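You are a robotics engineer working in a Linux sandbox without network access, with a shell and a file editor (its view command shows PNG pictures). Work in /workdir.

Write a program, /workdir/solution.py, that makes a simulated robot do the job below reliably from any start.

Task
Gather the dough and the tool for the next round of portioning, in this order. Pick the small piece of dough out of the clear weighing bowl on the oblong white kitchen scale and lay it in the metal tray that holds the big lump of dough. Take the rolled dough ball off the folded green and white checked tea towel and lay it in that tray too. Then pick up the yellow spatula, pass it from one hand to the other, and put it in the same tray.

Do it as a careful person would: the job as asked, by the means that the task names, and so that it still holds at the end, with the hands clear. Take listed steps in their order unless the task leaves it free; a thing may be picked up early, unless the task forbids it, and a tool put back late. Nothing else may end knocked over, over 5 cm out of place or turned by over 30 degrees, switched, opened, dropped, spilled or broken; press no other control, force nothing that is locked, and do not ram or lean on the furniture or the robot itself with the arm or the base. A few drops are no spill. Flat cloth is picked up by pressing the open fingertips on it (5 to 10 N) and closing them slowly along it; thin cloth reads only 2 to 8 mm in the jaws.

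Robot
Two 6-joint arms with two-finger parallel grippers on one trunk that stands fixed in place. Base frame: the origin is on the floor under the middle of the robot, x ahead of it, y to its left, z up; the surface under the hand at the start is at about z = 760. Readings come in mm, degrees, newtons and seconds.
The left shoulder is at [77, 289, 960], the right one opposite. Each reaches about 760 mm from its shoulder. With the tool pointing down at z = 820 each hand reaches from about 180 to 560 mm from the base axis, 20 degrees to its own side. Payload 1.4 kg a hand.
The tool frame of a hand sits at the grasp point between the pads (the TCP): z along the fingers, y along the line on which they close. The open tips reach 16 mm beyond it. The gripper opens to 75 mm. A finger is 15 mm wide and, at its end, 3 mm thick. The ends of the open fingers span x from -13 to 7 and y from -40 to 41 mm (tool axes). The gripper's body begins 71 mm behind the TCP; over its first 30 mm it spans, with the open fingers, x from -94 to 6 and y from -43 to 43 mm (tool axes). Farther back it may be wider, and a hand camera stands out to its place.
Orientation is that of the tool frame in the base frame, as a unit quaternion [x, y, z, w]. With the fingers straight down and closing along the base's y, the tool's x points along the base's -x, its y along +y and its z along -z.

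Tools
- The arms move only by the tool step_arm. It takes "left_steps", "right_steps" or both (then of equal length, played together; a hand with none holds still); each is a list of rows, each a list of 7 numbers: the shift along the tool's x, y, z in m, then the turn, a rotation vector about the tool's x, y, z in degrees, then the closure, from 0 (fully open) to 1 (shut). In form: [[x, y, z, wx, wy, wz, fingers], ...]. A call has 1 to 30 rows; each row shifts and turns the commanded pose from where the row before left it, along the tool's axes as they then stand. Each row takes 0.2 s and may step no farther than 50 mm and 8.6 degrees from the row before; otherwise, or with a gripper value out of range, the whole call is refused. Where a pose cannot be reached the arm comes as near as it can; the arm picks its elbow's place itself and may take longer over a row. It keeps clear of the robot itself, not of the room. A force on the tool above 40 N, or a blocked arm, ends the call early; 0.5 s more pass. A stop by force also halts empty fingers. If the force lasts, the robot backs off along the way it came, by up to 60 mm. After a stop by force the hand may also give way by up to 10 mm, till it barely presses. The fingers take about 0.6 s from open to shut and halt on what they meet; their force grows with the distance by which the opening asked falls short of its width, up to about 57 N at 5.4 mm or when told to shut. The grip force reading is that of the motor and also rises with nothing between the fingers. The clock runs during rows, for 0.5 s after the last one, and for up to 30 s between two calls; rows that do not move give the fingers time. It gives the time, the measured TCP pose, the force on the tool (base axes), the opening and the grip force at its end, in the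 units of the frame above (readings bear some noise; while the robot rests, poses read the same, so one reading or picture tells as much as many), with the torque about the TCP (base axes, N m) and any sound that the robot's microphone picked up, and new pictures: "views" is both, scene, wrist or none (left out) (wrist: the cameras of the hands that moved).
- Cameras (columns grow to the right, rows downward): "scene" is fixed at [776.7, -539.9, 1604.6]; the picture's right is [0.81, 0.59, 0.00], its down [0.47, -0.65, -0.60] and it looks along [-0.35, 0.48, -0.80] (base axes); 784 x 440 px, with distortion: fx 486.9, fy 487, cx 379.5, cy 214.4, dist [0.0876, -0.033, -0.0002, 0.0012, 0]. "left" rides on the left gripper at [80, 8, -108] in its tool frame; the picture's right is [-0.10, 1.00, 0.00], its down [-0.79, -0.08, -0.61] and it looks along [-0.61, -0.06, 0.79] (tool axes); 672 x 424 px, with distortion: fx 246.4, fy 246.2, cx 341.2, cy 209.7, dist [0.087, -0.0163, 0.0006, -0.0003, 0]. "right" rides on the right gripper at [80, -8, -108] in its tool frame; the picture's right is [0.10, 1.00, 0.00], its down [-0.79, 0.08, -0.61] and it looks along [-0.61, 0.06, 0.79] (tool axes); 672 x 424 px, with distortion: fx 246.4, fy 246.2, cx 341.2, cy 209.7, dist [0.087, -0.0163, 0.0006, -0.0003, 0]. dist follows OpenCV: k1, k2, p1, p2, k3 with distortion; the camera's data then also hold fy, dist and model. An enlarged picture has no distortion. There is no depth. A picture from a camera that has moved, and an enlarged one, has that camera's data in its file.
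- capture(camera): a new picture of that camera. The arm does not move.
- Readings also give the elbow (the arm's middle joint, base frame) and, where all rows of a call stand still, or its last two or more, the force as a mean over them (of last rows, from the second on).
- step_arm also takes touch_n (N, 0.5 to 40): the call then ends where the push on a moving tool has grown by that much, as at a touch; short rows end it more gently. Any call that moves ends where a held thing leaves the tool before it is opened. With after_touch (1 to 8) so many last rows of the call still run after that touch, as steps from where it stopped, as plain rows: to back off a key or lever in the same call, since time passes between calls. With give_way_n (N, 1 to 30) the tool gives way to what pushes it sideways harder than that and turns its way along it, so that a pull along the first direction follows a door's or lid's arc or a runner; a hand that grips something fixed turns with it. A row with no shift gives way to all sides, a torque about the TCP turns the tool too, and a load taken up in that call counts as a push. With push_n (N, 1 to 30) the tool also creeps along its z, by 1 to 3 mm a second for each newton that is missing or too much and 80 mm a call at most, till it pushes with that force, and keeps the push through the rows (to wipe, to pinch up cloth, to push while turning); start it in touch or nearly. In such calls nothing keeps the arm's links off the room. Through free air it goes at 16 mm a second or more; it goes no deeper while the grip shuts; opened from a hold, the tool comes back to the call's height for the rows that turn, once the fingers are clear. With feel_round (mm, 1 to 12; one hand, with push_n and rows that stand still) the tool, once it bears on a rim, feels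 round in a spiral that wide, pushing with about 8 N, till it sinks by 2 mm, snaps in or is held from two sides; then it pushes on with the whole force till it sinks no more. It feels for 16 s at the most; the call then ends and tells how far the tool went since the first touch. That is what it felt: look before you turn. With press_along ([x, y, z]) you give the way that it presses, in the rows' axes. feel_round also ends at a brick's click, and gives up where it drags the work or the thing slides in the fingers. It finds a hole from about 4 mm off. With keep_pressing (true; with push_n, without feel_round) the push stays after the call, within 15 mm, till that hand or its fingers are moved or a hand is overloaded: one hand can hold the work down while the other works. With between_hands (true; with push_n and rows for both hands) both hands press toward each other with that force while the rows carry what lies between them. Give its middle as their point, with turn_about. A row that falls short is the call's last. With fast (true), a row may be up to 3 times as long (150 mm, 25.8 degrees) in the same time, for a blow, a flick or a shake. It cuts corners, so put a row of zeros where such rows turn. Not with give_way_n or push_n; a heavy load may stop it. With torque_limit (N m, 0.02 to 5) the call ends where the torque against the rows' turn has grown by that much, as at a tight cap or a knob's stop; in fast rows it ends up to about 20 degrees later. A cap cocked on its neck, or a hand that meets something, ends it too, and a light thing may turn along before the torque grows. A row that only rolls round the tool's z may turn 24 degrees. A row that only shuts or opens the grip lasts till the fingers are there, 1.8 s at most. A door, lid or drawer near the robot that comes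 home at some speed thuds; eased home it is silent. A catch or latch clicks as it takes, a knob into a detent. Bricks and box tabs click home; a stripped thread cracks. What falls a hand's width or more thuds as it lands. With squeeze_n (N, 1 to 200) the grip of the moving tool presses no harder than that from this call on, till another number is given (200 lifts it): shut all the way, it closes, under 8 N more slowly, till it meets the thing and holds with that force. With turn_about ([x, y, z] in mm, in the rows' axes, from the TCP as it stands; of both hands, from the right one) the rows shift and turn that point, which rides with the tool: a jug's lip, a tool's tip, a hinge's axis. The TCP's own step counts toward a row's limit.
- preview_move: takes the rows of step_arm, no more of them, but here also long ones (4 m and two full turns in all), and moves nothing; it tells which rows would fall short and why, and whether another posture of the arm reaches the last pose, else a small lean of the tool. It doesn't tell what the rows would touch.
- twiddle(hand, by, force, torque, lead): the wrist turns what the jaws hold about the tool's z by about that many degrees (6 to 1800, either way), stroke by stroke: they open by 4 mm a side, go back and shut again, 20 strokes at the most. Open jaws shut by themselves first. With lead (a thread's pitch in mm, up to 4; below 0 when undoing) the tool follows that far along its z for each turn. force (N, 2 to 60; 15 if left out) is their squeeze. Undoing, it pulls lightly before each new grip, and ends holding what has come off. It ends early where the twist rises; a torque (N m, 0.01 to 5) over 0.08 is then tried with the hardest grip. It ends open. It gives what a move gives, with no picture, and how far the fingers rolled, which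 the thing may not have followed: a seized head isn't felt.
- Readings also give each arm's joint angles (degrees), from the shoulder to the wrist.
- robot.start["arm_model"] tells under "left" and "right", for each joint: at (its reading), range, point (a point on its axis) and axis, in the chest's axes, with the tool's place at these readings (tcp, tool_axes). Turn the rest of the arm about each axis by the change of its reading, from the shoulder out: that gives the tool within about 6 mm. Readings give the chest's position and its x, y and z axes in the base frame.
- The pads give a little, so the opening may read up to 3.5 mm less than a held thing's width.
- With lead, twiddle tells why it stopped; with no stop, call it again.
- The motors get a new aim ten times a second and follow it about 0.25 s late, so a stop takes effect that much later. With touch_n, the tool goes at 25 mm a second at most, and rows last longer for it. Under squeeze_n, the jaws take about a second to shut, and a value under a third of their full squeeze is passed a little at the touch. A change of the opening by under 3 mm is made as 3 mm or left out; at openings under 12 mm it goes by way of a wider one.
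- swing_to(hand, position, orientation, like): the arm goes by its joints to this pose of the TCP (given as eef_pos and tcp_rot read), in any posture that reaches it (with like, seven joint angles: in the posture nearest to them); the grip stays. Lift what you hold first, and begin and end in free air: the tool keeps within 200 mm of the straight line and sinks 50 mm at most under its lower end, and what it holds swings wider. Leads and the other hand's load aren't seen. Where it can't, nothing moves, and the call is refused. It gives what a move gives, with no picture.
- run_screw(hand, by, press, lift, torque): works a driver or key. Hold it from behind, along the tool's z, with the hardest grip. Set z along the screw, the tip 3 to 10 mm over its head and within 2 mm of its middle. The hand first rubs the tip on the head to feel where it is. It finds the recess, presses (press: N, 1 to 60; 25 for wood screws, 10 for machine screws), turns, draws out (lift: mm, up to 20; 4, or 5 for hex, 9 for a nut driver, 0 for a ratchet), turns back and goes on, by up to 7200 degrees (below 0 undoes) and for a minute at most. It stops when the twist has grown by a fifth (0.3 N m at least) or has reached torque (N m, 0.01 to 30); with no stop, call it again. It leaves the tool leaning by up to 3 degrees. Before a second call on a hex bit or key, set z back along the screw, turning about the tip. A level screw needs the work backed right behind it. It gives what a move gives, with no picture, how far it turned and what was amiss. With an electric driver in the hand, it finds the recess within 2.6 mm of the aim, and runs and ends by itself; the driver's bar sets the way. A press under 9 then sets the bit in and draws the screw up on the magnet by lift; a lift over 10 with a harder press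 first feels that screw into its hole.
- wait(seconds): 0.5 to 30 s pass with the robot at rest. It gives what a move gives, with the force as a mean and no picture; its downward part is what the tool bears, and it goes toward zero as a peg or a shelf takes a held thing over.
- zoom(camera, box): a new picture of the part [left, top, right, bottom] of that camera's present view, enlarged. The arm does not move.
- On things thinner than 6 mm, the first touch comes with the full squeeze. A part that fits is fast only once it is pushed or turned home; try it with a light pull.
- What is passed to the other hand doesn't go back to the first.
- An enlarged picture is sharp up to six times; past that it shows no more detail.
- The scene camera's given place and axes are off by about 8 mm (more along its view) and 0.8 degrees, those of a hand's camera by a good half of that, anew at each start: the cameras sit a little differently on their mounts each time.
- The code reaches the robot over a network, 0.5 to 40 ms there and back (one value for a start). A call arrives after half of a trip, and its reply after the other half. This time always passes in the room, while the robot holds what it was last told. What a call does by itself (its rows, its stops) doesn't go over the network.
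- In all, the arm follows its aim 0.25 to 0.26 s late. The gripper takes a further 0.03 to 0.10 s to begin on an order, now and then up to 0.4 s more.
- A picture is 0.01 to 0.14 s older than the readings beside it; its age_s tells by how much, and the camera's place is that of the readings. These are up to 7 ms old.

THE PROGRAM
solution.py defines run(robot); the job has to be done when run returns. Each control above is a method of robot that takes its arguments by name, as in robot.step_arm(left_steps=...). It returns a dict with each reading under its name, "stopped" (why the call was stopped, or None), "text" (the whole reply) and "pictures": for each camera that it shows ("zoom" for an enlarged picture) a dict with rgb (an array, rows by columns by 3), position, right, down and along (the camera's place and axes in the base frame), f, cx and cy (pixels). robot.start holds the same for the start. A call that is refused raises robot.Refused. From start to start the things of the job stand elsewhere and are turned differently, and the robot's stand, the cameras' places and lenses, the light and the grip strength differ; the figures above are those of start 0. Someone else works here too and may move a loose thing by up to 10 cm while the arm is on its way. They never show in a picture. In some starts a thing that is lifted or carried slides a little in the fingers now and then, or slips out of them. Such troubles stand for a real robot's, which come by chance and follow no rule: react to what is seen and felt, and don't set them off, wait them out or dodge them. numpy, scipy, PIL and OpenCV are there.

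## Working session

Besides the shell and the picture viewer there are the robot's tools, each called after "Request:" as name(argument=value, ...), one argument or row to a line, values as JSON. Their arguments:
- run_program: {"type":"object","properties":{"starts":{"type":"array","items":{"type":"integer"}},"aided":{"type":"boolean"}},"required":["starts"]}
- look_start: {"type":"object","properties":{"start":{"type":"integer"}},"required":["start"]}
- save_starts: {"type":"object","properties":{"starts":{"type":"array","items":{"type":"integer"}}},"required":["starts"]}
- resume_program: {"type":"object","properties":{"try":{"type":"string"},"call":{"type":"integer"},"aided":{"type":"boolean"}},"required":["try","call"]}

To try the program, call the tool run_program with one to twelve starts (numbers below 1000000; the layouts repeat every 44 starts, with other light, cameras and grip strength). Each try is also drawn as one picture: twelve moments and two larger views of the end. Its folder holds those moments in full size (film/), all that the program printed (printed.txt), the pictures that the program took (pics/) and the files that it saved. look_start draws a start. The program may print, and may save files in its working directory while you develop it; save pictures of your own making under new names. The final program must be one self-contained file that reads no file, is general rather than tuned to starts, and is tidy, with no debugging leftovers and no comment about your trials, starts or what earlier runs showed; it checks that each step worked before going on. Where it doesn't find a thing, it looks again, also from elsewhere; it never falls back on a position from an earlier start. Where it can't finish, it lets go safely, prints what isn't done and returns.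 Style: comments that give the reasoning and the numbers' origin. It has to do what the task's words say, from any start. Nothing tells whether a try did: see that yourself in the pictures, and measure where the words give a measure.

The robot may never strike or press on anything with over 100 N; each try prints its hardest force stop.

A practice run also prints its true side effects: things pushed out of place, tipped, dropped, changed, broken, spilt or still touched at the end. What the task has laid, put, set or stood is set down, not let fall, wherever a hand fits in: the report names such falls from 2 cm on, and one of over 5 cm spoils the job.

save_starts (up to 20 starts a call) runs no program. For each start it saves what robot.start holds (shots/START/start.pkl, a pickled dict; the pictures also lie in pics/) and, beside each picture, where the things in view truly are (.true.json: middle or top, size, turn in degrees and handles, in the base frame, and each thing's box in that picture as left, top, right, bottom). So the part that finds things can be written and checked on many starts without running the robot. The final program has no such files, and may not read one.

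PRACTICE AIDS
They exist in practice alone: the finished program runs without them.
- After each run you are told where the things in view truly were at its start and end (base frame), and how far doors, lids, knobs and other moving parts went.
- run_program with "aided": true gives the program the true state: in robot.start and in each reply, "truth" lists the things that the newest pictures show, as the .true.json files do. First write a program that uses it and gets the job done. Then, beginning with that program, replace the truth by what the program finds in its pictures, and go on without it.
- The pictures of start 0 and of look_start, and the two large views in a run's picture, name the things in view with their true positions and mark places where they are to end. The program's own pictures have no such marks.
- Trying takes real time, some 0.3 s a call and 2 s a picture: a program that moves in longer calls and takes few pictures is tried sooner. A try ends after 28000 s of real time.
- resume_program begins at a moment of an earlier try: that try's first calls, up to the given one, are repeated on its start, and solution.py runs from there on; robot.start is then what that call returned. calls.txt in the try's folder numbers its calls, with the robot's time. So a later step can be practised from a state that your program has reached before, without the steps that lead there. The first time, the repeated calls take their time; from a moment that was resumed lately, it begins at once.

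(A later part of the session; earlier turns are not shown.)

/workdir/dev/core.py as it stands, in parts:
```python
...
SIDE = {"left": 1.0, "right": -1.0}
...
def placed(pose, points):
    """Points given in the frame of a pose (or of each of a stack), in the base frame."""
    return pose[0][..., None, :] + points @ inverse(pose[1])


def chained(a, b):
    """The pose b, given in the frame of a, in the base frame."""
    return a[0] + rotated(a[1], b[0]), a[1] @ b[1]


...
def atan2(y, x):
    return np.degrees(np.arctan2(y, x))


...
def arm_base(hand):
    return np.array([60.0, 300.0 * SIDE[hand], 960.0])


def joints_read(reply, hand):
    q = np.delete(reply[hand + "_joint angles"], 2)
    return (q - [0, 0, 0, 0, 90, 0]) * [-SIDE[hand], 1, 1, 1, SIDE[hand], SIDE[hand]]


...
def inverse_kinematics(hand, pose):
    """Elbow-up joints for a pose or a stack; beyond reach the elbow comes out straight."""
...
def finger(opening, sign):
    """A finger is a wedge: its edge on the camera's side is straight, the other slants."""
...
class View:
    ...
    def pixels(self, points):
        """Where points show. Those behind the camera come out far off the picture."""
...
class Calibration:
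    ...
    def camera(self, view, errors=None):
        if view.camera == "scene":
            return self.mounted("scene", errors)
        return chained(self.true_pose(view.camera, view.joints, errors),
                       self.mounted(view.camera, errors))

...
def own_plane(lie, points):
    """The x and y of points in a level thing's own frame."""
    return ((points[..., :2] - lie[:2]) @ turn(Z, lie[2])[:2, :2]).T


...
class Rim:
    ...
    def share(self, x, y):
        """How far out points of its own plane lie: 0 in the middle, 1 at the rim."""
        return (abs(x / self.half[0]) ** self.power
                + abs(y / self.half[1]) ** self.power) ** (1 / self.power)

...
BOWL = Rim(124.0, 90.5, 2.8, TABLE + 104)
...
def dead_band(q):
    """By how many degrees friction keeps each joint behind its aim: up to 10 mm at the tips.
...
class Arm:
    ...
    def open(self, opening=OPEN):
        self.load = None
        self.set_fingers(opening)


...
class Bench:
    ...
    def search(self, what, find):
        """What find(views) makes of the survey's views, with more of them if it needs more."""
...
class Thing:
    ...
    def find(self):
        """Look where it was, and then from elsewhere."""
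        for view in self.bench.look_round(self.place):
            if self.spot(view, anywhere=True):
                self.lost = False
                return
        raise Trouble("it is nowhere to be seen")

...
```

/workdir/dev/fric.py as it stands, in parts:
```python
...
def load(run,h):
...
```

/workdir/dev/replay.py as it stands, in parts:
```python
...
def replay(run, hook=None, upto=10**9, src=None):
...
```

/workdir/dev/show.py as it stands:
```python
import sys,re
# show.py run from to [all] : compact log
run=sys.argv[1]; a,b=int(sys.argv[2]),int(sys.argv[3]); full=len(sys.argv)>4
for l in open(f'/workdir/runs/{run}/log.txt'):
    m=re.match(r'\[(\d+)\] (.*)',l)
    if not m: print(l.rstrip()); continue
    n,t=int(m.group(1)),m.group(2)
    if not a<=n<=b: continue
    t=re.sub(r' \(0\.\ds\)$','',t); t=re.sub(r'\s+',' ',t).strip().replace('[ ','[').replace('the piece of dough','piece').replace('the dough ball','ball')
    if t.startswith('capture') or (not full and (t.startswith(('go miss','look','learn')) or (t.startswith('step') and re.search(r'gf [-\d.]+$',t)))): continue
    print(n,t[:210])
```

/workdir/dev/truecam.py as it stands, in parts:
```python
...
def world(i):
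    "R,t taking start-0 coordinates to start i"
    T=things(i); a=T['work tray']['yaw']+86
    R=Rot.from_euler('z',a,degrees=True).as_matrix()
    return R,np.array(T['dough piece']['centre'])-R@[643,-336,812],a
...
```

View /tmp/m.png

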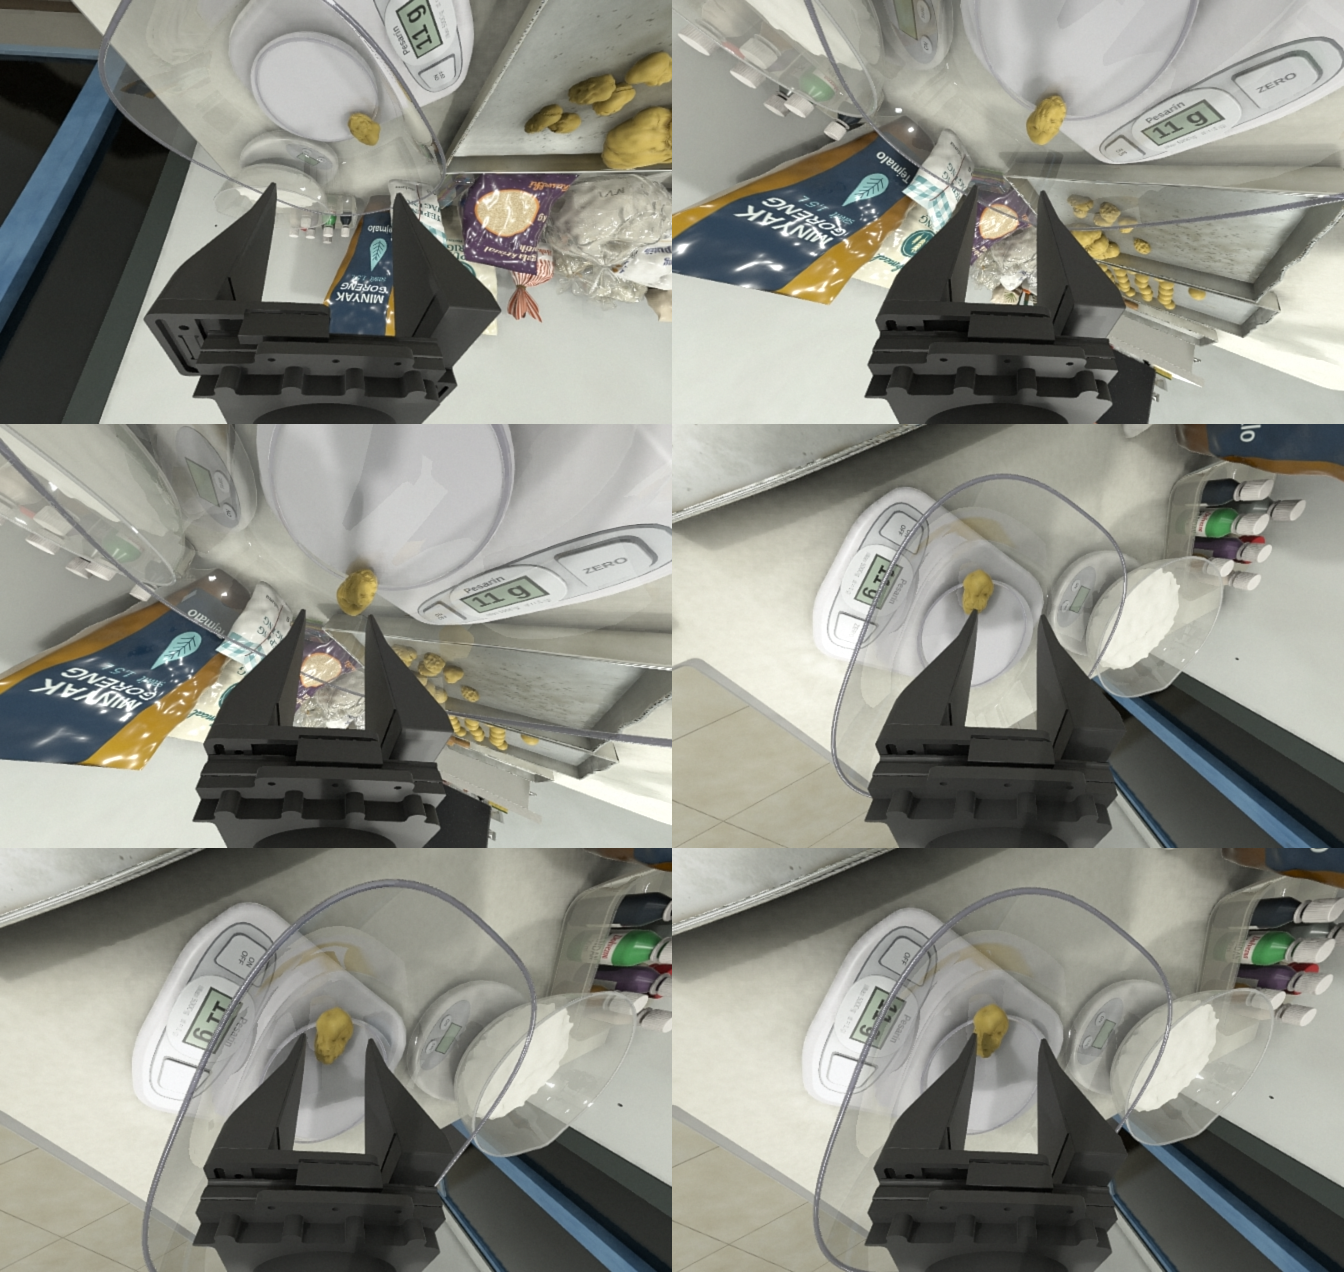

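```bash
cd /workdir; python dev/show.py 013_start7 14 150 | cut -c1-170 | grep -v "plan_dough_place\|plan_dough_grip inf\|travel right \[223\|withdraw" | head -70
```

```text
15 travel right [427.7 8.5 940. ] tilt 18 q [42. 50. 38. 79. -15. -47.] miss [0.1 1.8 0. ]
16 fit tray scene reach 125 -> [717. 118. 3.5] 0.85 (1.8s)
16 fit tray scene reach 125 -> [683.6 405. 4. ] 0.78 (1.7s)
16 fit bowl scene reach 85 -> [727. -179.1 34. ] 0.60 (1.2s)
16 plan_pass left give [1. -0. 12.5] take [52.5 -0. -8.6] meet [500. -60. 895.] (1.6s)
16 plan_dough_grip 10.7 right [741.6 -137.5 821.6] tilt 53 q [14. 72. 40. 14. -13. -40.] radius 13.0 focus [0. 0. 0.] crowd 4.6 open 40
17 travel right [658.9 -139.5 925. ] tilt 40 q [14. 54. 45. 38. 3. 1.] miss [-2.5 0.2 -7.9]
18 spot piece right True mark 38 used True [738.4 -139.3 812.5] err [-4.6 -3.3 0.5] size 13.3 slim 1.47
18 fit bowl right reach 85 -> [734.4 -173.3 30. ] 0.37 (1.1s)
18 plan_dough_grip 14.9 right [731.1 -140.5 820.1] tilt 48 q [12. 72. 38. 19. -2. -29.] radius 10.9 focus [-12.8 -11.2 0. ] crowd 7.7 open 48
19 travel right [731.1 -140.5 890.1] tilt 49 q [12. 69. 29. 30. -2. -29.] miss [4.3 1.5 5.9]
21 spot piece right True mark 38 used True [744.7 -138.9 811.8] err [1.7 -2.9 -0.2] size 14.3 slim 1.56
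23 spot piece right False mark 38 used False [744.7 -138.9 811.8] err [1.7 -2.9 -0.2]
33 plan_dough_grip 15.6 right [737.2 -139.1 819.3] tilt 49 q [14. 77. 29. 23. -8. -30.] radius 10.9 focus [-12.8 -11.2 0. ] crowd 7.4 open 49
34 travel right [658.9 -139.5 925. ] tilt 40 q [15. 54. 44. 39. 3. 1.] miss [2.6 -1.4 -0.2]
35 spot piece right True mark 38 used True [742.3 -139. 812.1] err [-0.7 -3. 0.1] size 13.5 slim 1.50
35 fit bowl right reach 85 -> [730.3 -178. 32. ] 0.35 (1.3s)
35 plan_dough_grip 16.0 right [734.9 -140.9 821.9] tilt 48 q [12. 75. 32. 22. -1. -29.] radius 11.0 focus [-13. -11.6 0. ] crowd 5.9 open 48
36 travel right [734.9 -140.9 891.9] tilt 50 q [12. 70. 27. 30. -1. -29.] miss [-7.7 -1.7 -31.2]
38 spot piece right True mark 38 used True [738.2 -140.5 813.3] err [-4.8 -4.5 1.3] size 9.3 slim 3.07
40 spot piece right False mark 38 used False [738.2 -140.5 813.3] err [-4.8 -4.5 1.3]
42 settle right miss [1. 1.4 -0.6] rot [-0.1 -0.1 0.1]
45 follow_grip False [2.2 -0. 10.8]
51 spot piece scene True mark None used False [734.7 -139.9 812.5] err [-9.3 -5.9 0.5]
51 plan_dough_grip 14.2 right [727.4 -141.1 820.1] tilt 48 q [12. 71. 40. 18. -1. -29.] radius 11.0 focus [-13. -11.6 0. ] crowd 7.1 open 48 (1.1s)
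52 travel right [697.5 -129.2 925. ] tilt 50 q [15. 55. 46. 25. 3. 1.] miss [1.7 -0.7 -0.3]
53 spot piece right True mark 39 used True [733. -138.6 812.5] err [-11. -4.6 0.5] size 13.4 slim 1.49
53 fit bowl right reach 85 -> [815. -73.6 12.5] 0.28 (1.4s)
53 plan_dough_grip 14.3 right [726.1 -140.4 822.7] tilt 45 q [12. 76. 28. 28. -1. -29.] radius 11.0 focus [-13.1 -10.6 0. ] crowd 4.2 open 47 (1.1s)
54 travel right [726.1 -140.4 892.7] tilt 49 q [12. 66. 33. 28. -1. -29.] miss [-0.1 -1. 1. ]
56 spot piece right True mark 39 used True [736.8 -140.6 813. ] err [-7.2 -6.6 1. ] size 13.3 slim 1.53
58 spot piece right False mark 39 used False [736.8 -140.6 813. ] err [-7.2 -6.6 1. ]
64 step r 20 rows -> [726.5 -139.4 841.9] F [-14.3 -2.8 1.4] w 46.9 gf 0.1 stopped in row 20 (right hand): the arm was blocked (hand on something outside); the commanded 
69 plan_dough_grip 13.7 right [729.4 -141.7 820.6] tilt 48 q [12. 72. 38. 19. -1. -29.] radius 11.0 focus [-13.1 -10.6 0. ] crowd 6.7 open 47
70 travel right [670.6 -192.3 925. ] tilt 40 q [10. 54. 43. 39. 3. 1.] miss [2.2 -2.2 -1. ]
71 spot piece right True mark 39 used True [739.7 -141.3 811.7] err [-5.3 -7.3 -0.3] size 13.0 slim 1.48
71 fit bowl right reach 85 -> [738.7 -195.3 14. ] 0.33 (1.3s)
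71 plan_dough_grip 20.0 right [732.2 -143.6 818.8] tilt 51 q [10. 69. 46. 10. 5. -38.] radius 10.7 focus [-14.5 -12. 0. ] crowd 11.9 open 48
72 travel right [732.2 -143.6 888.8] tilt 51 q [10. 65. 38. 22. 5. -38.] miss [-1.9 -1.4 1.9]
74 spot piece right True mark 39 used True [743.1 -140.8 810. ] err [-1.9 -6.8 -2. ] size 13.8 slim 1.52
76 spot piece right False mark 39 used False [743.1 -140.8 810. ] err [-1.9 -6.8 -2. ]
83 plan_dough_grip 21.8 right [735.5 -143. 817.1] tilt 51 q [10. 71. 43. 12. 6. -38.] radius 10.7 focus [-14.5 -12. 0. ] crowd 13.7 open 48
84 travel right [670.6 -192.3 925. ] tilt 40 q [10. 55. 43. 39. 3. 0.] miss [3.1 -0.8 2.1]
85 spot piece right True mark 39 used True [744. -140.9 809.7] err [-2. -6.9 -2.3] size 13.4 slim 1.47
85 fit bowl right reach 85 -> [732. -181.9 32.5] 0.34 (1.2s)
85 plan_dough_grip 18.0 right [736.2 -142.1 816.8] tilt 51 q [12. 72. 41. 13. -1. -29.] radius 11.0 focus [-14.5 -12.1 0. ] crowd 10.5 open 49
86 travel right [736.2 -142.1 886.8] tilt 51 q [12. 69. 30. 26. -1. -29.] miss [1.1 -2.1 0.7]
88 spot piece right True mark 39 used True [743.8 -141. 809. ] err [-2.2 -7. -3. ] size 13.9 slim 1.53
90 spot piece right False mark 39 used False [743.8 -141. 809. ] err [-2.2 -7. -3. ]
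95 settle right miss [2.7 0.1 5.9] rot [-0.1 -0.6 -0.1]
98 follow_grip False [6.6 -0. 12.2]
104 spot piece scene True mark None used False [727.2 -169.9 812.5] err [7.2 0.1 1.5]
104 plan_dough_grip 10.2 right [720.2 -170. 822.7] tilt 46 q [12. 71. 37. 23. -8. -21.] radius 11.0 focus [-14.5 -12.1 0. ] crowd 1.0 open 50 (1.0s)
105 travel right [670.6 -192.3 925. ] tilt 40 q [10. 55. 43. 39. 3. 0.] miss [1.8 -1.5 1. ]
106 spot piece right True mark 40 used True [713.6 -178. 812.5] err [-6.4 -8. 1.5] size 14.5 slim 1.60
106 fit bowl right reach 85 -> [730.6 -184. 32. ] 0.34 (1.2s)
106 plan_dough_grip 5.4 right [706.9 -177.6 820.7] tilt 43 q [12. 69. 40. 25. -8. -21.] radius 11.5 focus [10.5 -10.7 0. ] crowd 1.4 open 43
107 travel right [706.9 -177.6 890.7] tilt 44 q [12. 66. 30. 38. -8. -21.] miss [1.2 -0. -0.3]
109 spot piece right True mark 40 used True [717.6 -175.8 810.3] err [-2.4 -5.8 -0.7] size 13.9 slim 1.40
111 spot piece right False mark 40 used False [717.6 -175.8 810.3] err [-2.4 -5.8 -0.7]
115 settle right miss [3.3 1.3 1.1] rot [0.1 -0.7 0.1]
118 follow_grip True [3.7 -0. 9.2]
121 travel right [659.2 22.7 826.1] tilt 46 q [28. 75. 29. 26. 3. 0.] miss [-0.3 1.6 -4. ]
122 fit tray scene reach 4 -> [718. 119. 3.5] 0.68
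122 fit tray scene reach 110 -> [718. 119. 3.5] 0.68 (1.3s)
123 follow_grip True [3.7 -0. 9.2]
127 follow_grip True [3.7 -0. 9.2]
129 travel right [659.2 22.7 826.1] tilt 46 q [28. 75. 29. 26. 3. 0.] miss [-2.9 -1.2 -13.5]
130 fit tray scene reach 4 -> [718. 119. 3.5] 0.67
130 fit tray scene reach 110 -> [718. 119. 3.5] 0.67 (1.3s)
```

```bash
cd /workdir; cat > /tmp/a.py <<'E'
import sys; sys.path.insert(0,'/workdir/dev')
from core import *
import pickle
np.set_printoptions(precision=1,suppress=True,linewidth=200)
for n,pose,lie,op in pickle.load(open(sys.argv[1],'rb')):
    s=f"{n} op {op:.0f}"
    for sg in (1,-1):
        W=placed(pose,finger(op,sg)); p=W[W[:,2].argmin()]; x,y=own_plane(lie,p)
        s+=f" | xy {x:.0f} {y:.0f} r {np.hypot(x,y):.0f} sh {BOWL.share(x,y):.2f} z {p[2]:.1f}"
    print(s)
E
python /tmp/a.py /tmp/contacts_013_start4.pkl; python dev/show.py 013_start16 0 30 all | grep -v "step\|go miss" | cut -c1-150
```

```text
26 op 39 | xy -32 -41 r 52 sh 0.48 z 806.4 | xy -47 -4 r 47 sh 0.38 z 818.6
29 op 39 | xy -36 -35 r 51 sh 0.45 z 804.9 | xy -52 1 r 52 sh 0.42 z 817.4
46 op 39 | xy -51 0 r 51 sh 0.41 z 822.2 | xy -34 -36 r 49 sh 0.44 z 808.5
62 op 40 | xy -49 0 r 49 sh 0.40 z 824.9 | xy -33 -36 r 49 sh 0.45 z 811.1
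78 op 52 | xy -67 -35 r 75 sh 0.61 z 814.2 | xy -23 -3 r 23 sh 0.18 z 809.0
94 op 50 | xy -64 -38 r 74 sh 0.60 z 811.7 | xy -26 -1 r 26 sh 0.21 z 807.9
108 op 40 | xy -45 1 r 45 sh 0.36 z 820.1 | xy -34 -39 r 52 sh 0.48 z 811.2
126 op 39 | xy -43 3 r 43 sh 0.35 z 812.6 | xy -33 -37 r 49 sh 0.45 z 804.8
1 travel left [223. 463. 1020.] tilt 0 q [45. 1. 92. 85. -0. -0.] miss [-0.6 0.7 -1.3]
2 travel right [223. -463. 1020.] tilt 0 q [-45. 1. 92. 85. -0. 0.] miss [1.2 0.5 -0.8]
3 learn ('scene', 32, 16, 16, [3.5, 3.5])
4 travel left [300.9 -44. 970. ] tilt 10 q [-55. 35. 57. 75. 0. -0.] miss [0.2 -2.1 4.2]
6 travel left [251.5 -226.2 940. ] tilt 33 q [-71. 47. 46. 53. 16. 46.] miss [2.1 0. 2.5]
8 travel left [323.8 -76.8 940. ] tilt 18 q [-53. 42. 51. 73. -15. -47.] miss [-2.1 1.6 -3.6]
9 learn ('left', 10, 0, 16, [3.5, 3.5])
9 learn ('left', 11, 0, 16, [3.51, 3.5])
9 learn ('left', 9, 0, 16, [3.51, 3.5])
9 learn ('left', 7, 0, 16, [3.52, 3.5])
10 travel left [305.1 -225.7 1000. ] tilt 40 q [-65. 49. 33. 54. -0. 0.] miss [1.6 0.4 -1.7]
11 learn ('left', 14, 0, 16, [3.52, 3.5])
12 travel left [244.7 -207.4 940. ] tilt 20 q [-65. 48. 45. 64. -2. 75.] miss [-0.5 0.9 0.4]
13 learn ('left', 14, 0, 16, [3.53, 3.5])
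15 travel left [358.3 -126. 940. ] tilt 20 q [-60. 41. 56. 59. 2. -75.] miss [-0.8 -1.3 1.5]
16 learn ('left', 13, 0, 16, [3.53, 3.5])
20 travel left [223. 463. 1020.] tilt 0 q [45. 1. 92. 85. -0. -0.] miss [1.6 -0.5 2. ]
20 withdraw
20 cpu 5.097630472
```

```bash
cd /workdir; python dev/show.py 013_start7 19 100 all | grep "step\|go miss" | paste - - | grep -v "1020\|101[0-9]\.\| 9[0-9][0-9]\.[0-9]*\]" | head -0; python - <<'E'
import re
L=[l for l in open('/workdir/runs/013_start7/log.txt')]
for i,l in enumerate(L):
    m=re.match(r'\[(\d+)\]\s+step',l)
    if m and 19<=int(m.group(1))<=116:
        z=float(re.search(r'-> \[\s*\S+\s+\S+\s+([\d.]+)',l).group(1))
        if z<900: print(re.sub(r'\s+',' ',l.strip())[:130], re.sub(r'\s+',' ',L[i+1][L[i+1].find('miss'):].strip())[:28] if 'go ' in L[i+1] else '')
E
```

```text
[22] step r 12 rows -> [ 729.7 -141.6 854.1] F [2.7 0.7 2. ] w 48.1 gf 0.0 miss [-3.9 -3.1 -5.7] (0.0s)
[24] step r 3 rows -> [ 735.2 -136.6 851.2] F [6.8 1.9 0.4] w 48.1 gf 0.1 miss [ 1.4 2.6 -5.8] (0.0s)
[25] step r 3 rows -> [ 734.1 -140.2 850.6] F [0.3 0.1 0.7] w 48.1 gf 0.1 miss [ 0.7 -2.1 8.5] (0.0s)
[26] step r 5 rows -> [ 740. -135.2 837.6] F [ 1.4 -0.8 2.6] w 47.9 gf 0.2 miss [6. 4. 4.4] (0.0s)
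[27] step r 3 rows -> [ 733.7 -140. 840.8] F [-13.8 -2.4 1.7] w 48.1 gf 0.0 miss [ 0.1 -2. 8.9] (0.0s)
[28] step r 3 rows -> [ 741.6 -135.7 837.3] F [13.8 2.5 2.9] w 47.9 gf 0.1 miss [7.7 3. 3.9] (0.0s)
[29] step r 4 rows -> [ 741.5 -135.7 837.4] F [12.8 3.1 3. ] w 47.9 gf 0.0 
[30] step r 5 rows -> [ 712.9 -142. 839.9] F [10. 1.3 -0.2] w 48.1 gf 0.1 miss [ -9.9 -4.9 -12.7] (0.0
[31] step r 5 rows -> [ 710.9 -143.6 898.4] F [-12.9 -3. -1.7] w 48.1 gf 0.2 miss [-1. -1. -0.6] (0.0s)
[36] step r 7 rows -> [ 722.8 -140.9 874. ] F [-4.1 -0.7 -2.2] w 75.0 gf 0.0 miss [ -7.7 -1.7 -31.2] (0.0
[37] step r 4 rows -> [ 728.3 -140. 890.4] F [ 7.1 2.1 -0.1] w 48.1 gf 0.0 
[39] step r 5 rows -> [ 728. -139.6 883.1] F [-1.9 0.6 1. ] w 48.1 gf 0.0 miss [ 0.1 0.4 15. ] (0.0s)
[41] step r 7 rows -> [ 731.5 -139.3 850.6] F [-9.1 -1. 0.1] w 48.1 gf 0.1 miss [2.9 0.4 0.5] (0.0s)
[42] step r 3 rows -> [ 729.7 -137.7 838.9] F [15. 2.7 -1. ] w 48.1 gf 0.1 miss [ 1. 1.4 -0.6] (0.0s)
[43] step r 4 rows -> [ 726.8 -138.5 838.3] F [ 8.2 1.4 -1.1] w 23.9 gf 0.0 
[44] step r 6 rows -> [ 725.4 -139.3 871.7] F [-2.9 -0.3 -1.7] w 23.9 gf 0.0 miss [-0.4 0.2 4. ] (0.0s)
[46] step r 4 rows -> [ 725.6 -139.4 875.2] F [-4.8 -1.5 -1.3] w 35.9 gf 0.1 
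[47] step r 5 rows -> [ 705.7 -141.5 882.2] F [ 7.9 1.9 -1. ] w 35.9 gf 0.1 miss [-1.1 -1.3 -8.9] (0.0s)
[57] step r 10 rows -> [ 725.7 -137.2 865.1] F [-7.8 -1.3 0. ] w 46.9 gf 0.1 miss [ 0. 0.3 -2.3] (0.0s)
[59] step r 3 rows -> [ 724.2 -137.5 844.9] F [13.6 3.2 -0.4] w 46.9 gf 0.0 miss [-2.2 0.2 -3.9] (0.0s)
[60] step r 24 rows -> [ 732.1 -137.8 835.5] F [-3.6 -0.4 4.4] w 46.7 gf 0.0 miss [ 5.4 -0.3 -4.1] (0.1s)
[61] step r 30 rows -> [ 727.1 -137.2 836. ] F [-10.6 -2.1 7.6] w 46.7 gf 0.1 
[62] step r 30 rows -> [ 721.1 -138.7 832.1] F [-9.1 -1.9 8.3] w 46.7 gf 0.1 
[63] step r 30 rows -> [ 723. -138.6 831.2] F [ 4.7 0.2 10.3] w 46.7 gf 0.0 miss [-3.9 -0.8 -7.5] (0.2s)
[64] step r 20 rows -> [ 726.5 -139.4 841.9] F [-14.3 -2.8 1.4] w 46.9 gf 0.1 stopped in row 20 (right hand): the arm was blocked  
[65] step r 4 rows -> [ 720.2 -140.6 837. ] F [-12.3 -2.2 0.3] w 46.9 gf 0.0 
[66] step r 5 rows -> [ 703.6 -141.8 859.1] F [10.1 1.2 0. ] w 46.9 gf 0.1 miss [1.2 0.3 4.2] (0.0s)
[75] step r 10 rows -> [ 727.8 -137. 856.1] F [-1.5 -1.5 1.1] w 48.1 gf 0.1 miss [-3.4 0.2 -3.9] (0.0s)
[77] step r 3 rows -> [ 732.2 -138.7 842.4] F [-5.8 -1.1 1. ] w 48.1 gf 0.0 miss [ 0.8 -1.5 0.9] (0.0s)
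[78] step r 3 rows -> [ 735.6 -134.7 842. ] F [-0.6 -0.2 2.5] w 47.9 gf 0.0 miss [4.2 2.4 8.8] (0.0s)
[79] step r 4 rows -> [ 736.2 -134.4 842. ] F [1.9 0.5 1.8] w 47.9 gf 0.1 
[80] step r 5 rows -> [ 714.2 -140.9 847.3] F [ 8.9 2.2 -0.9] w 48.1 gf 0.0 miss [-2.6 -1.4 -7.9] (0.0s)
[89] step r 9 rows -> [ 730. -134. 848.8] F [ 4.1 -0.3 1.1] w 49.0 gf 0.0 miss [ -3.9 1. -10.7] (0.0s)
[91] step r 3 rows -> [ 734.3 -136.9 859. ] F [-3.2 -0.2 -1.9] w 49.0 gf 0.1 miss [ 0.6 -2.2 3.5] (0.0s)
[92] step r 5 rows -> [ 734.8 -134.1 840.8] F [ 1.8 0. -0.1] w 49.0 gf 0.1 miss [ 0.7 0.5 -1. ] (0.0s)
[93] step r 3 rows -> [ 736.6 -134.5 838.2] F [ 0.2 -0.1 2.7] w 48.8 gf 0.2 miss [ 2.5 -0.2 6.2] (0.0s)
[94] step r 3 rows -> [ 735.8 -132.3 838.1] F [-9.3 -2. 2.2] w 48.8 gf 0.1 miss [1.9 2.2 6.9] (0.0s)
[95] step r 3 rows -> [ 736.7 -135. 837.6] F [-9.4 -1.9 2. ] w 48.8 gf 0.0 miss [2.7 0.1 5.9] (0.0s)
[96] step r 4 rows -> [ 734.6 -135.9 834.4] F [-10.1 -1.7 1.7] w 22.0 gf 0.1 
[97] step r 6 rows -> [ 732.3 -137. 857.4] F [-1.7 -0.7 -0.9] w 21.9 gf 0.0 miss [-2.4 -0.5 -7.4] (0.0s)
[99] step r 4 rows -> [ 731.8 -136.9 857.5] F [ 0.7 -0.4 -0.6] w 35.9 gf 0.1 
[100] step r 5 rows -> [ 709.7 -138.3 866.5] F [ 8.6 1.7 -1.4] w 35.9 gf 0.2 miss [-3.2 1. -5.7] (0.0s)
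[108] step r 4 rows -> [ 705.8 -170. 896.9] F [4.3 0.2 0.7] w 42.9 gf 0.1 
[110] step r 9 rows -> [ 709.1 -167.9 864.4] F [7.4 1.3 1. ] w 42.9 gf 0.0 miss [-1. -0.8 7. ] (0.0s)
[112] step r 6 rows -> [ 708.2 -168. 832.9] F [3.3 0.5 0.8] w 42.9 gf 0.0 miss [-2.8 -0.1 -6.5] (0.0s)
[113] step r 3 rows -> [ 712. -167.6 832.8] F [13.2 2.3 -1.2] w 42.9 gf 0.0 miss [ 1.1 -1. 3.4] (0.0s)
[114] step r 3 rows -> [ 712.3 -167.2 832.3] F [-9.5 -1.9 0.9] w 42.9 gf 0.1 miss [ 1.1 -0.6 2.1] (0.0s)
[115] step r 3 rows -> [ 714.2 -166.3 830.8] F [7.7 1. 2.8] w 42.9 gf 0.0 miss [3.3 1.3 1.1] (0.0s)
[116] step r 4 rows -> [ 712.2 -166.6 828.9] F [-7.1 -0.4 0.7] w 18.1 gf 0.5 
```

```bash
cd /workdir; cat dev/cmdtrack.py; cat > dev/cmd2.py <<'E'
import sys; sys.path.insert(0,'/workdir/dev')
from core import *
import pickle
np.set_printoptions(precision=1,suppress=True,linewidth=200)
def track(run,h):
    rec=pickle.load(open(f'/workdir/runs/{run}/rec.pkl','rb'))
    s=rec[0][2]; pose=np.array(s[h+'_eef_pos']),Rotation.from_quat(s[h+'_tcp_rot']).as_matrix()
    out=[]
    for n,(name,k,r) in enumerate(rec):
        if name!='step_arm' or h+'_steps' not in k: continue
        for row in k[h+'_steps']:
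            pose=chained(pose,(np.array(row[:3])*1000,Rotation.from_rotvec(row[3:6],degrees=True).as_matrix()))
        q=joints_read(r,h); qc=inverse_kinematics(h,pose)
        note=[f'{a}: {b}' for a,b in r.items() if 'reach' in a]+[r['stopped'] or '']
        out.append((n,q,qc,pose[0]-r[h+'_eef_pos'],' '.join(note),r))
    return out
if __name__=='__main__':
    for n,q,qc,d,note,r in track(sys.argv[1],sys.argv[2]):
        if int(sys.argv[3])<=n<=int(sys.argv[4]): print(n,q[1:4],'qc-q',qc-q,'d',d,note[:200])
E
python dev/cmd2.py 013_start7 right 0 48
```

```text
import sys; sys.path.insert(0,'/workdir/dev')
from core import *
import pickle
np.set_printoptions(precision=1,suppress=True,linewidth=220)
def track(run):
    R=pickle.load(open(f'/workdir/runs/{run}/rec.pkl','rb')); s=R[0][2]
    cmd={h:(np.array(s[h+'_eef_pos'],float),Rotation.from_quat(s[h+'_tcp_rot']).as_matrix()) for h in SIDE}
    for n,(name,k,r) in enumerate(R):
        if name!='step_arm': continue
        for h in SIDE:
            if h+'_steps' in k:
                c0=cmd[h]
                for row in k[h+'_steps']: cmd[h]=chained(cmd[h],(np.array(row[:3])*1000,Rotation.from_rotvec(row[3:6],degrees=True).as_matrix()))
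                yield n,h,c0,cmd[h],r,k
if __name__=='__main__':
    a,b=map(int,sys.argv[2:4])
    for n,h,c0,c,r,k in track(sys.argv[1]):
        if a<=n<=b:
            q=joints_read(r,h); qc=inverse_kinematics(h,c)
            print(n,h[0],'dcmd',c[0]-c0[0],'read',np.array(r[h+'_eef_pos']),'lead',c[0]-r[h+'_eef_pos'],'q',q,'qc-q',qc-q,'t',r['time'])
2 [ 0.1 92.3 83.4] qc-q [-0.6 -0.5  0.5  0.3  0.4  0.3] d [-3.5  1.5  0.3] 
11 [41.5 45.4 79.6] qc-q [ 0.1  0.8 -0.7  0.3 -0.   0.2] d [ 0.5  1.2 -3.1] 
13 [40.8 54.8 61. ] qc-q [-0.3 -0.3 -0.7  0.3  0.7  0.3] d [1.5 0.4 6.5] 
15 [50.7 36.1 80.2] qc-q [-0.  -1.   0.3 -0.3 -0.2  0.1] d [ 0.8 -0.7  7.1] 
17 [54.2 45.2 38.5] qc-q [-0.3  0.8 -1.3  0.2  0.4  0.4] d [ 3.4 -1.6 -0.9] 
19 [69.8 26.8 29.9] qc-q [-0.3  2.1 -4.2  2.1 -0.2 -0.1] d [ 3.  -4.1 -0.2] 
20 [70.5 24.5 30.7] qc-q [-0.3  1.4 -1.9  1.3 -0.2 -0.1] d [ 0.8 -4.4 -6.2] 
22 [72.7 31.8 24.2] qc-q [-0.1  1.2 -1.1  0.6 -0.1 -0.2] d [ 0.1 -1.9 -6.7] 
24 [75.3 28.1 24.3] qc-q [ 0.1 -0.6  0.2 -0.   0.2 -0.2] d [0.  1.9 5.2] 
25 [75.7 26.8 25.9] qc-q [-0.1 -0.1  1.1 -0.5 -0.3 -0.2] d [-0.7 -2.4 -4.5] 
26 [76.1 30.5 19.7] qc-q [ 0.   0.5  0.4  2.2  0.3 -0.2] d [ -9.6  -0.4 -15.2] 
27 [76.2 27.8 24.7] qc-q [-0.1  1.1  0.3  1.3  0.2  0.3] d [ -7.   -3.2 -17.9] 
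28 [75.9 31.4 18.4] qc-q [ 0.1  1.5 -0.6  5.  -0.3 -0.2] d [-17.1  -3.3 -28.4] 
29 [75.8 31.4 18.4] qc-q [ 0.1  1.6 -0.6  5.  -0.3 -0.2] d [-17.   -3.3 -28.5] 
30 [67.3 44.9 18.2] qc-q [ 0.3 -1.3  1.2 -0.4 -0.1 -0.2] d [-1.   2.2  7.4] 
31 [65.4 34.9 30.4] qc-q [ 0.   0.5  0.3 -0.2  0.1 -0. ] d [-0.9  0.1 -7.1] 
32 [-0.5 97.  81.3] qc-q [-0.5 -0.3  0.2  0.4  0.5  0.4] d [-2.3  1.6  0.3] 
33 [-0.5 97.  81.6] qc-q [-0.3 -0.3  0.2  0.1  0.3  0.3] d [-1.3  0.5  0.2] 
34 [53.9 44.7 37.6] qc-q [ 0.2  1.1 -1.3  0.9  0.1  0.1] d [ 0.   2.3 -4.7] 
36 [72.  27.9 30.3] qc-q [-0.2 -1.  -1.9  0.  -0.3 -0.3] d [ 7.3 -1.1 24.9] 
37 [71.5 26.4 30.2] qc-q [-0.2 -0.5 -0.4  0.1 -0.3 -0.2] d [ 1.8 -2.   8.5] 
39 [68.4 34.9 23.7] qc-q [-0.2  1.1 -2.1  1.4  0.3 -0.2] d [ 0.7 -1.4 -0.8] 
41 [73.5 31.3 23.5] qc-q [-0.2  0.1  1.  -0.6  0.1  0.1] d [-1.2 -1.9 -7.1] 
42 [72.8 35.3 20.1] qc-q [-0.  -2.2  2.6 -0.7 -0.2  0.2] d [-1.9 -1.7  9.2] 
43 [72.2 36.5 20.2] qc-q [-0.  -1.6  1.4 -0.8 -0.2  0. ] d [ 1.  -0.9  9.8] 
44 [69.9 33.6 25. ] qc-q [-0.  -0.6 -0.8  0.5 -0.3  0. ] d [ 2.2 -0.2 11.5] 
46 [69.8 33.1 25.5] qc-q [-0.  -0.5 -0.3  0.  -0.3  0. ] d [ 2.  -0.1  8. ] 
47 [60.9 48.6 19.4] qc-q [ 0.1 -0.8 -0.5  0.4 -0.3 -0.2] d [ 1.9  0.  11.3] 
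48 [60.5 44.7 23.3] qc-q [ 0.1 -0.9 -0.   0.1 -0.3 -0.2] d [ 0.8 -0.   9.9] 
```

```bash
cd /workdir; cat > dev/cmd3.py <<'E'
from cmd2 import *
import glob,os
for run in sorted(os.path.basename(os.path.dirname(p)) for p in glob.glob('/workdir/runs/01[0-3]*/rec.pkl')):
  for h in SIDE:
    T=track(run,h); rows=[]
    for a,b in zip(T,T[1:]):
        if b[4].strip(): print(run,h,b[0],b[4][:260]); break
        if b[1][2]<36: continue
        rows.append((b[1]-a[1],b[2]-b[1],dead_band(b[1])/.85,b[3]))
    if len(rows)<8: continue
    d,o,band,_=map(np.array,zip(*rows))
    s=''
    for j in range(6):
        m=(abs(d[:,j])>0.7)&(abs(d[:,j])<12); r=(o[m,j]*np.sign(d[m,j])/band[m,j])
        if m.sum()>2: s+=' | %2d %.2f~%.2f'%(m.sum(),np.median(r),(np.percentile(r,80)-np.percentile(r,20))/2)
        else: s+=' |             '
    print(run,h[0],s)
E
cd dev; python cmd3.py
```

```text
011_start0 l  | 18 0.70~0.37 | 23 0.92~0.14 | 26 0.77~0.56 | 27 0.93~0.71 | 17 1.23~0.57 | 17 1.15~0.54
011_start0 r  | 16 1.55~0.31 | 22 0.85~0.24 | 30 0.53~0.77 | 31 1.10~1.13 | 15 1.27~0.62 | 17 1.18~0.54
011_start3 l  | 20 1.15~0.64 | 23 1.05~0.40 | 32 0.49~0.89 | 28 0.64~1.02 | 21 1.22~0.57 | 16 1.22~0.57
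011_start3 r  | 15 1.35~0.78 | 15 0.74~0.51 | 30 0.86~0.75 | 23 1.20~0.83 |  9 1.12~0.51 | 14 0.58~0.39
012_start0 l  |  4 0.75~0.02 |  7 0.84~0.23 |  9 0.58~0.45 |  9 0.87~1.02 |              |  6 -1.01~0.91
012_start0 r  |  5 1.40~0.76 | 24 0.82~0.30 | 25 0.47~0.88 | 29 1.37~1.25 |  6 -0.22~0.88 |             
013_start13 l  |  3 0.67~0.14 | 10 0.83~0.19 | 10 0.82~0.29 |  8 2.20~1.24 |              |  3 0.14~0.28
013_start13 r  |  9 1.16~0.39 | 22 0.79~0.22 | 26 0.21~1.00 | 27 1.03~1.48 |  7 1.27~0.72 |  8 1.20~0.83
013_start16 l  |  3 1.29~0.08 |  6 0.90~0.27 |  4 1.84~1.02 |  5 2.25~1.47 |  4 0.40~0.28 |             
013_start2 l  |  3 1.02~0.77 |  8 1.12~0.19 |  9 0.48~0.37 |  8 1.08~1.21 |              |             
013_start2 r  |  7 1.66~0.37 | 19 0.99~0.40 | 30 0.74~0.77 | 33 0.93~1.86 |  3 1.46~0.33 |  6 -1.02~0.71
013_start4 l  |              |  7 0.71~0.84 |  5 0.62~0.49 |  7 1.46~1.26 |              |             
013_start4 r  | 10 0.97~0.30 | 29 0.87~0.33 | 34 0.72~1.05 | 34 0.67~1.57 | 14 0.46~0.92 | 10 0.79~1.01
013_start7 l  |  5 0.71~0.60 | 18 0.77~0.49 | 28 0.54~0.64 | 30 0.03~1.88 | 10 0.40~1.17 |  9 0.15~0.75
013_start7 right 64 stopped in row 20 (right hand): the arm was blocked (hand on something outside); the commanded pose is now the measured one
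013_start7 r  |              |  5 0.74~0.41 |  4 -0.63~1.36 |  3 -1.06~0.40 |              |             
```

```bash
cd /workdir; cat dev/t_plan.py; python - <<'E'
import sys; sys.path.insert(0,'/workdir/dev')
from core import *
from truecam import world
import os
np.set_printoptions(precision=0,suppress=True,linewidth=200)
out=[]
for i in range(40):
    if not os.path.exists(f'/workdir/shots/{i}'): continue
    R,t,a=world(i); p=R@[643,-336,812]+t
    d={h:np.linalg.norm((p-arm_base(h))[:2]) for h in SIDE}; h=min(d,key=d.get)
    az=atan2(*(p-arm_base(h))[1::-1])
    out.append((d[h],i,h[0],a,az-a))
print('  '.join('%d:%s D%.0f st%.0f az%.0f'%(i,h,d,a,az) for d,i,h,a,az in sorted(out)))
E
```

```text
import sys; sys.path.insert(0,'/workdir/dev')
from core import *
import pickle,types,time
from truecam import things,truecam,world
np.set_printoptions(precision=0,suppress=True,linewidth=190)
def setup(i):
    s=pickle.load(open(f'/workdir/shots/{i}/start.pkl','rb')); T=things(i); R,t0,a=world(i); cal=Calibration(s); rob=types.SimpleNamespace(start=s)
    for h in SIDE: cal.state[cal.PARTS[h]][GIVE]=-USUAL_GIVE
    arms={h:Arm(rob,cal,h) for h in SIDE}; p=truecam(i); v=View('scene',None,p,white_of(p['rgb']))
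    room=Room(); w=lambda x,y,yaw: np.r_[(R@[x,y,0]+t0)[:2],yaw+a]
    room.trays=[Tray(w(608,-81,4),[v]),Tray(w(566,226,3),[v])]; room.bowl=w(622,-379,36)
    room.checks=np.array([R@[355+x,-205+y,0]+t0 for x in range(-55,56,22) for y in range(-55,56,22)]); room.redraw()
    return s,T,R,t0,a,arms,room
def describe(h,pose):
    q=inverse_kinematics(h,pose); return np.r_[90-steepness(pose[1][:,2]),steepness(pose[1][:,1]),q[4:]]
if __name__=='__main__':
  for i in (list(map(int,sys.argv[1:])) or range(40)):
    s,T,R,t0,a,arms,room=setup(i); t=time.time(); o=[]
    for n,ax in (('dough piece',R@[cos(36),sin(36),0]*12),('dough ball',np.zeros(3))):
        c=np.array(T[n]['centre']); P=[(*plan_dough_grip(arms[h],room,c,ax),h) for h in SIDE]; cost,pose,op,h=min(P,key=lambda p:p[0])
        held=(c-pose[0])@pose[1]; pc,pp=plan_dough_place(arms[h],room,room.trays[0],held,None)
        o+=[h[0],round(np.linalg.norm((c-arm_base(h))[:2])),'c%.1f'%cost,'crowd %.1f'%room.crowding(pose,op),describe(h,pose),'z%.0f'%held[2],'place %.1f'%pc,'|']
    print(i,*o,round(time.time()-t,1),flush=True)
34:r D453 st-45 az-15  39:r D453 st-45 az-15  16:r D469 st-45 az-21  0:r D584 st0 az-4  1:r D584 st0 az-4  2:r D584 st0 az-4  3:r D584 st0 az-4  6:r D584 st0 az-4  11:r D584 st0 az-4  12:r D584 st0 az-4  15:r D584 st0 az-4  18:r D584 st0 az-4  19:r D584 st0 az-4  20:r D584 st0 az-4  24:r D584 st0 az-4  26:r D584 st0 az-4  27:r D584 st0 az-4  30:r D584 st0 az-4  31:r D584 st0 az-4  33:r D584 st0 az-4  37:r D584 st0 az-4  38:r D584 st0 az-4  8:r D589 st0 az-8  9:r D589 st0 az-8  13:r D589 st0 az-8  22:r D589 st0 az-8  23:r D589 st0 az-8  29:r D589 st0 az-8  36:r D589 st0 az-8  28:r D599 st0 az-13  10:r D633 st0 az1  14:r D633 st0 az1  4:r D634 st0 az-3  21:r D634 st0 az-3  35:r D639 st0 az-8  25:l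 D677 st45 az-55  17:r D684 st0 az-3  7:r D702 st0 az14  5:l D708 st45 az-52  32:l D708 st45 az-52
```

```bash
cd /workdir; cat > /tmp/b.py <<'E'
import sys; sys.path.insert(0,'/workdir/dev')
from replay import *
from PIL import Image
import cv2
ims=[]
def hook(n,rec,G):
    if n>0 and rec[n][0]=='capture' and n in (91,95,108,58):
        B=G['B']; cam=rec[n][1]['camera']; p=rec[n][2]['pictures'][cam]
        v=G['View'](cam,B.arms[cam].joints if cam!='scene' else None,p,np.ones(3)); v.pose=B.calibration.camera(v)
        for h,arm in B.arms.items():
            if h==cam: continue
            c=v.pixels(G['placed'](arm.pose,G['CAMERA']).mean(0)); 
            if not(0<c[0]<p['rgb'].shape[1] and 0<c[1]<p['rgb'].shape[0]): continue
            S=6; l,t=int(c[0])-50,int(c[1])-40
            im=np.array(Image.fromarray(p['rgb']).crop((l,t,l+100,t+80)).resize((100*S,80*S),Image.BICUBIC)); im=(255*(im/255)**0.6).astype(np.uint8)
            for part in (G['CAMERA'],G['STALK']):
                u=(v.pixels(G['placed'](arm.pose,part))-[l,t]+0.5)*S
                cv2.polylines(im,[cv2.convexHull(u.astype('i'))],True,(255,0,0),1)
            ims.append(im); print(n,cam,h)
replay('012_start0',hook,110)
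ims+= [0*ims[0]]*(len(ims)%2)
Image.fromarray(np.vstack([np.hstack(ims[i:i+2]) for i in range(0,len(ims),2)])).save('/tmp/m.png')
E
python /tmp/b.py
```

```text
58 scene right
91 left right
95 left right
108 scene left
108 scene right
```

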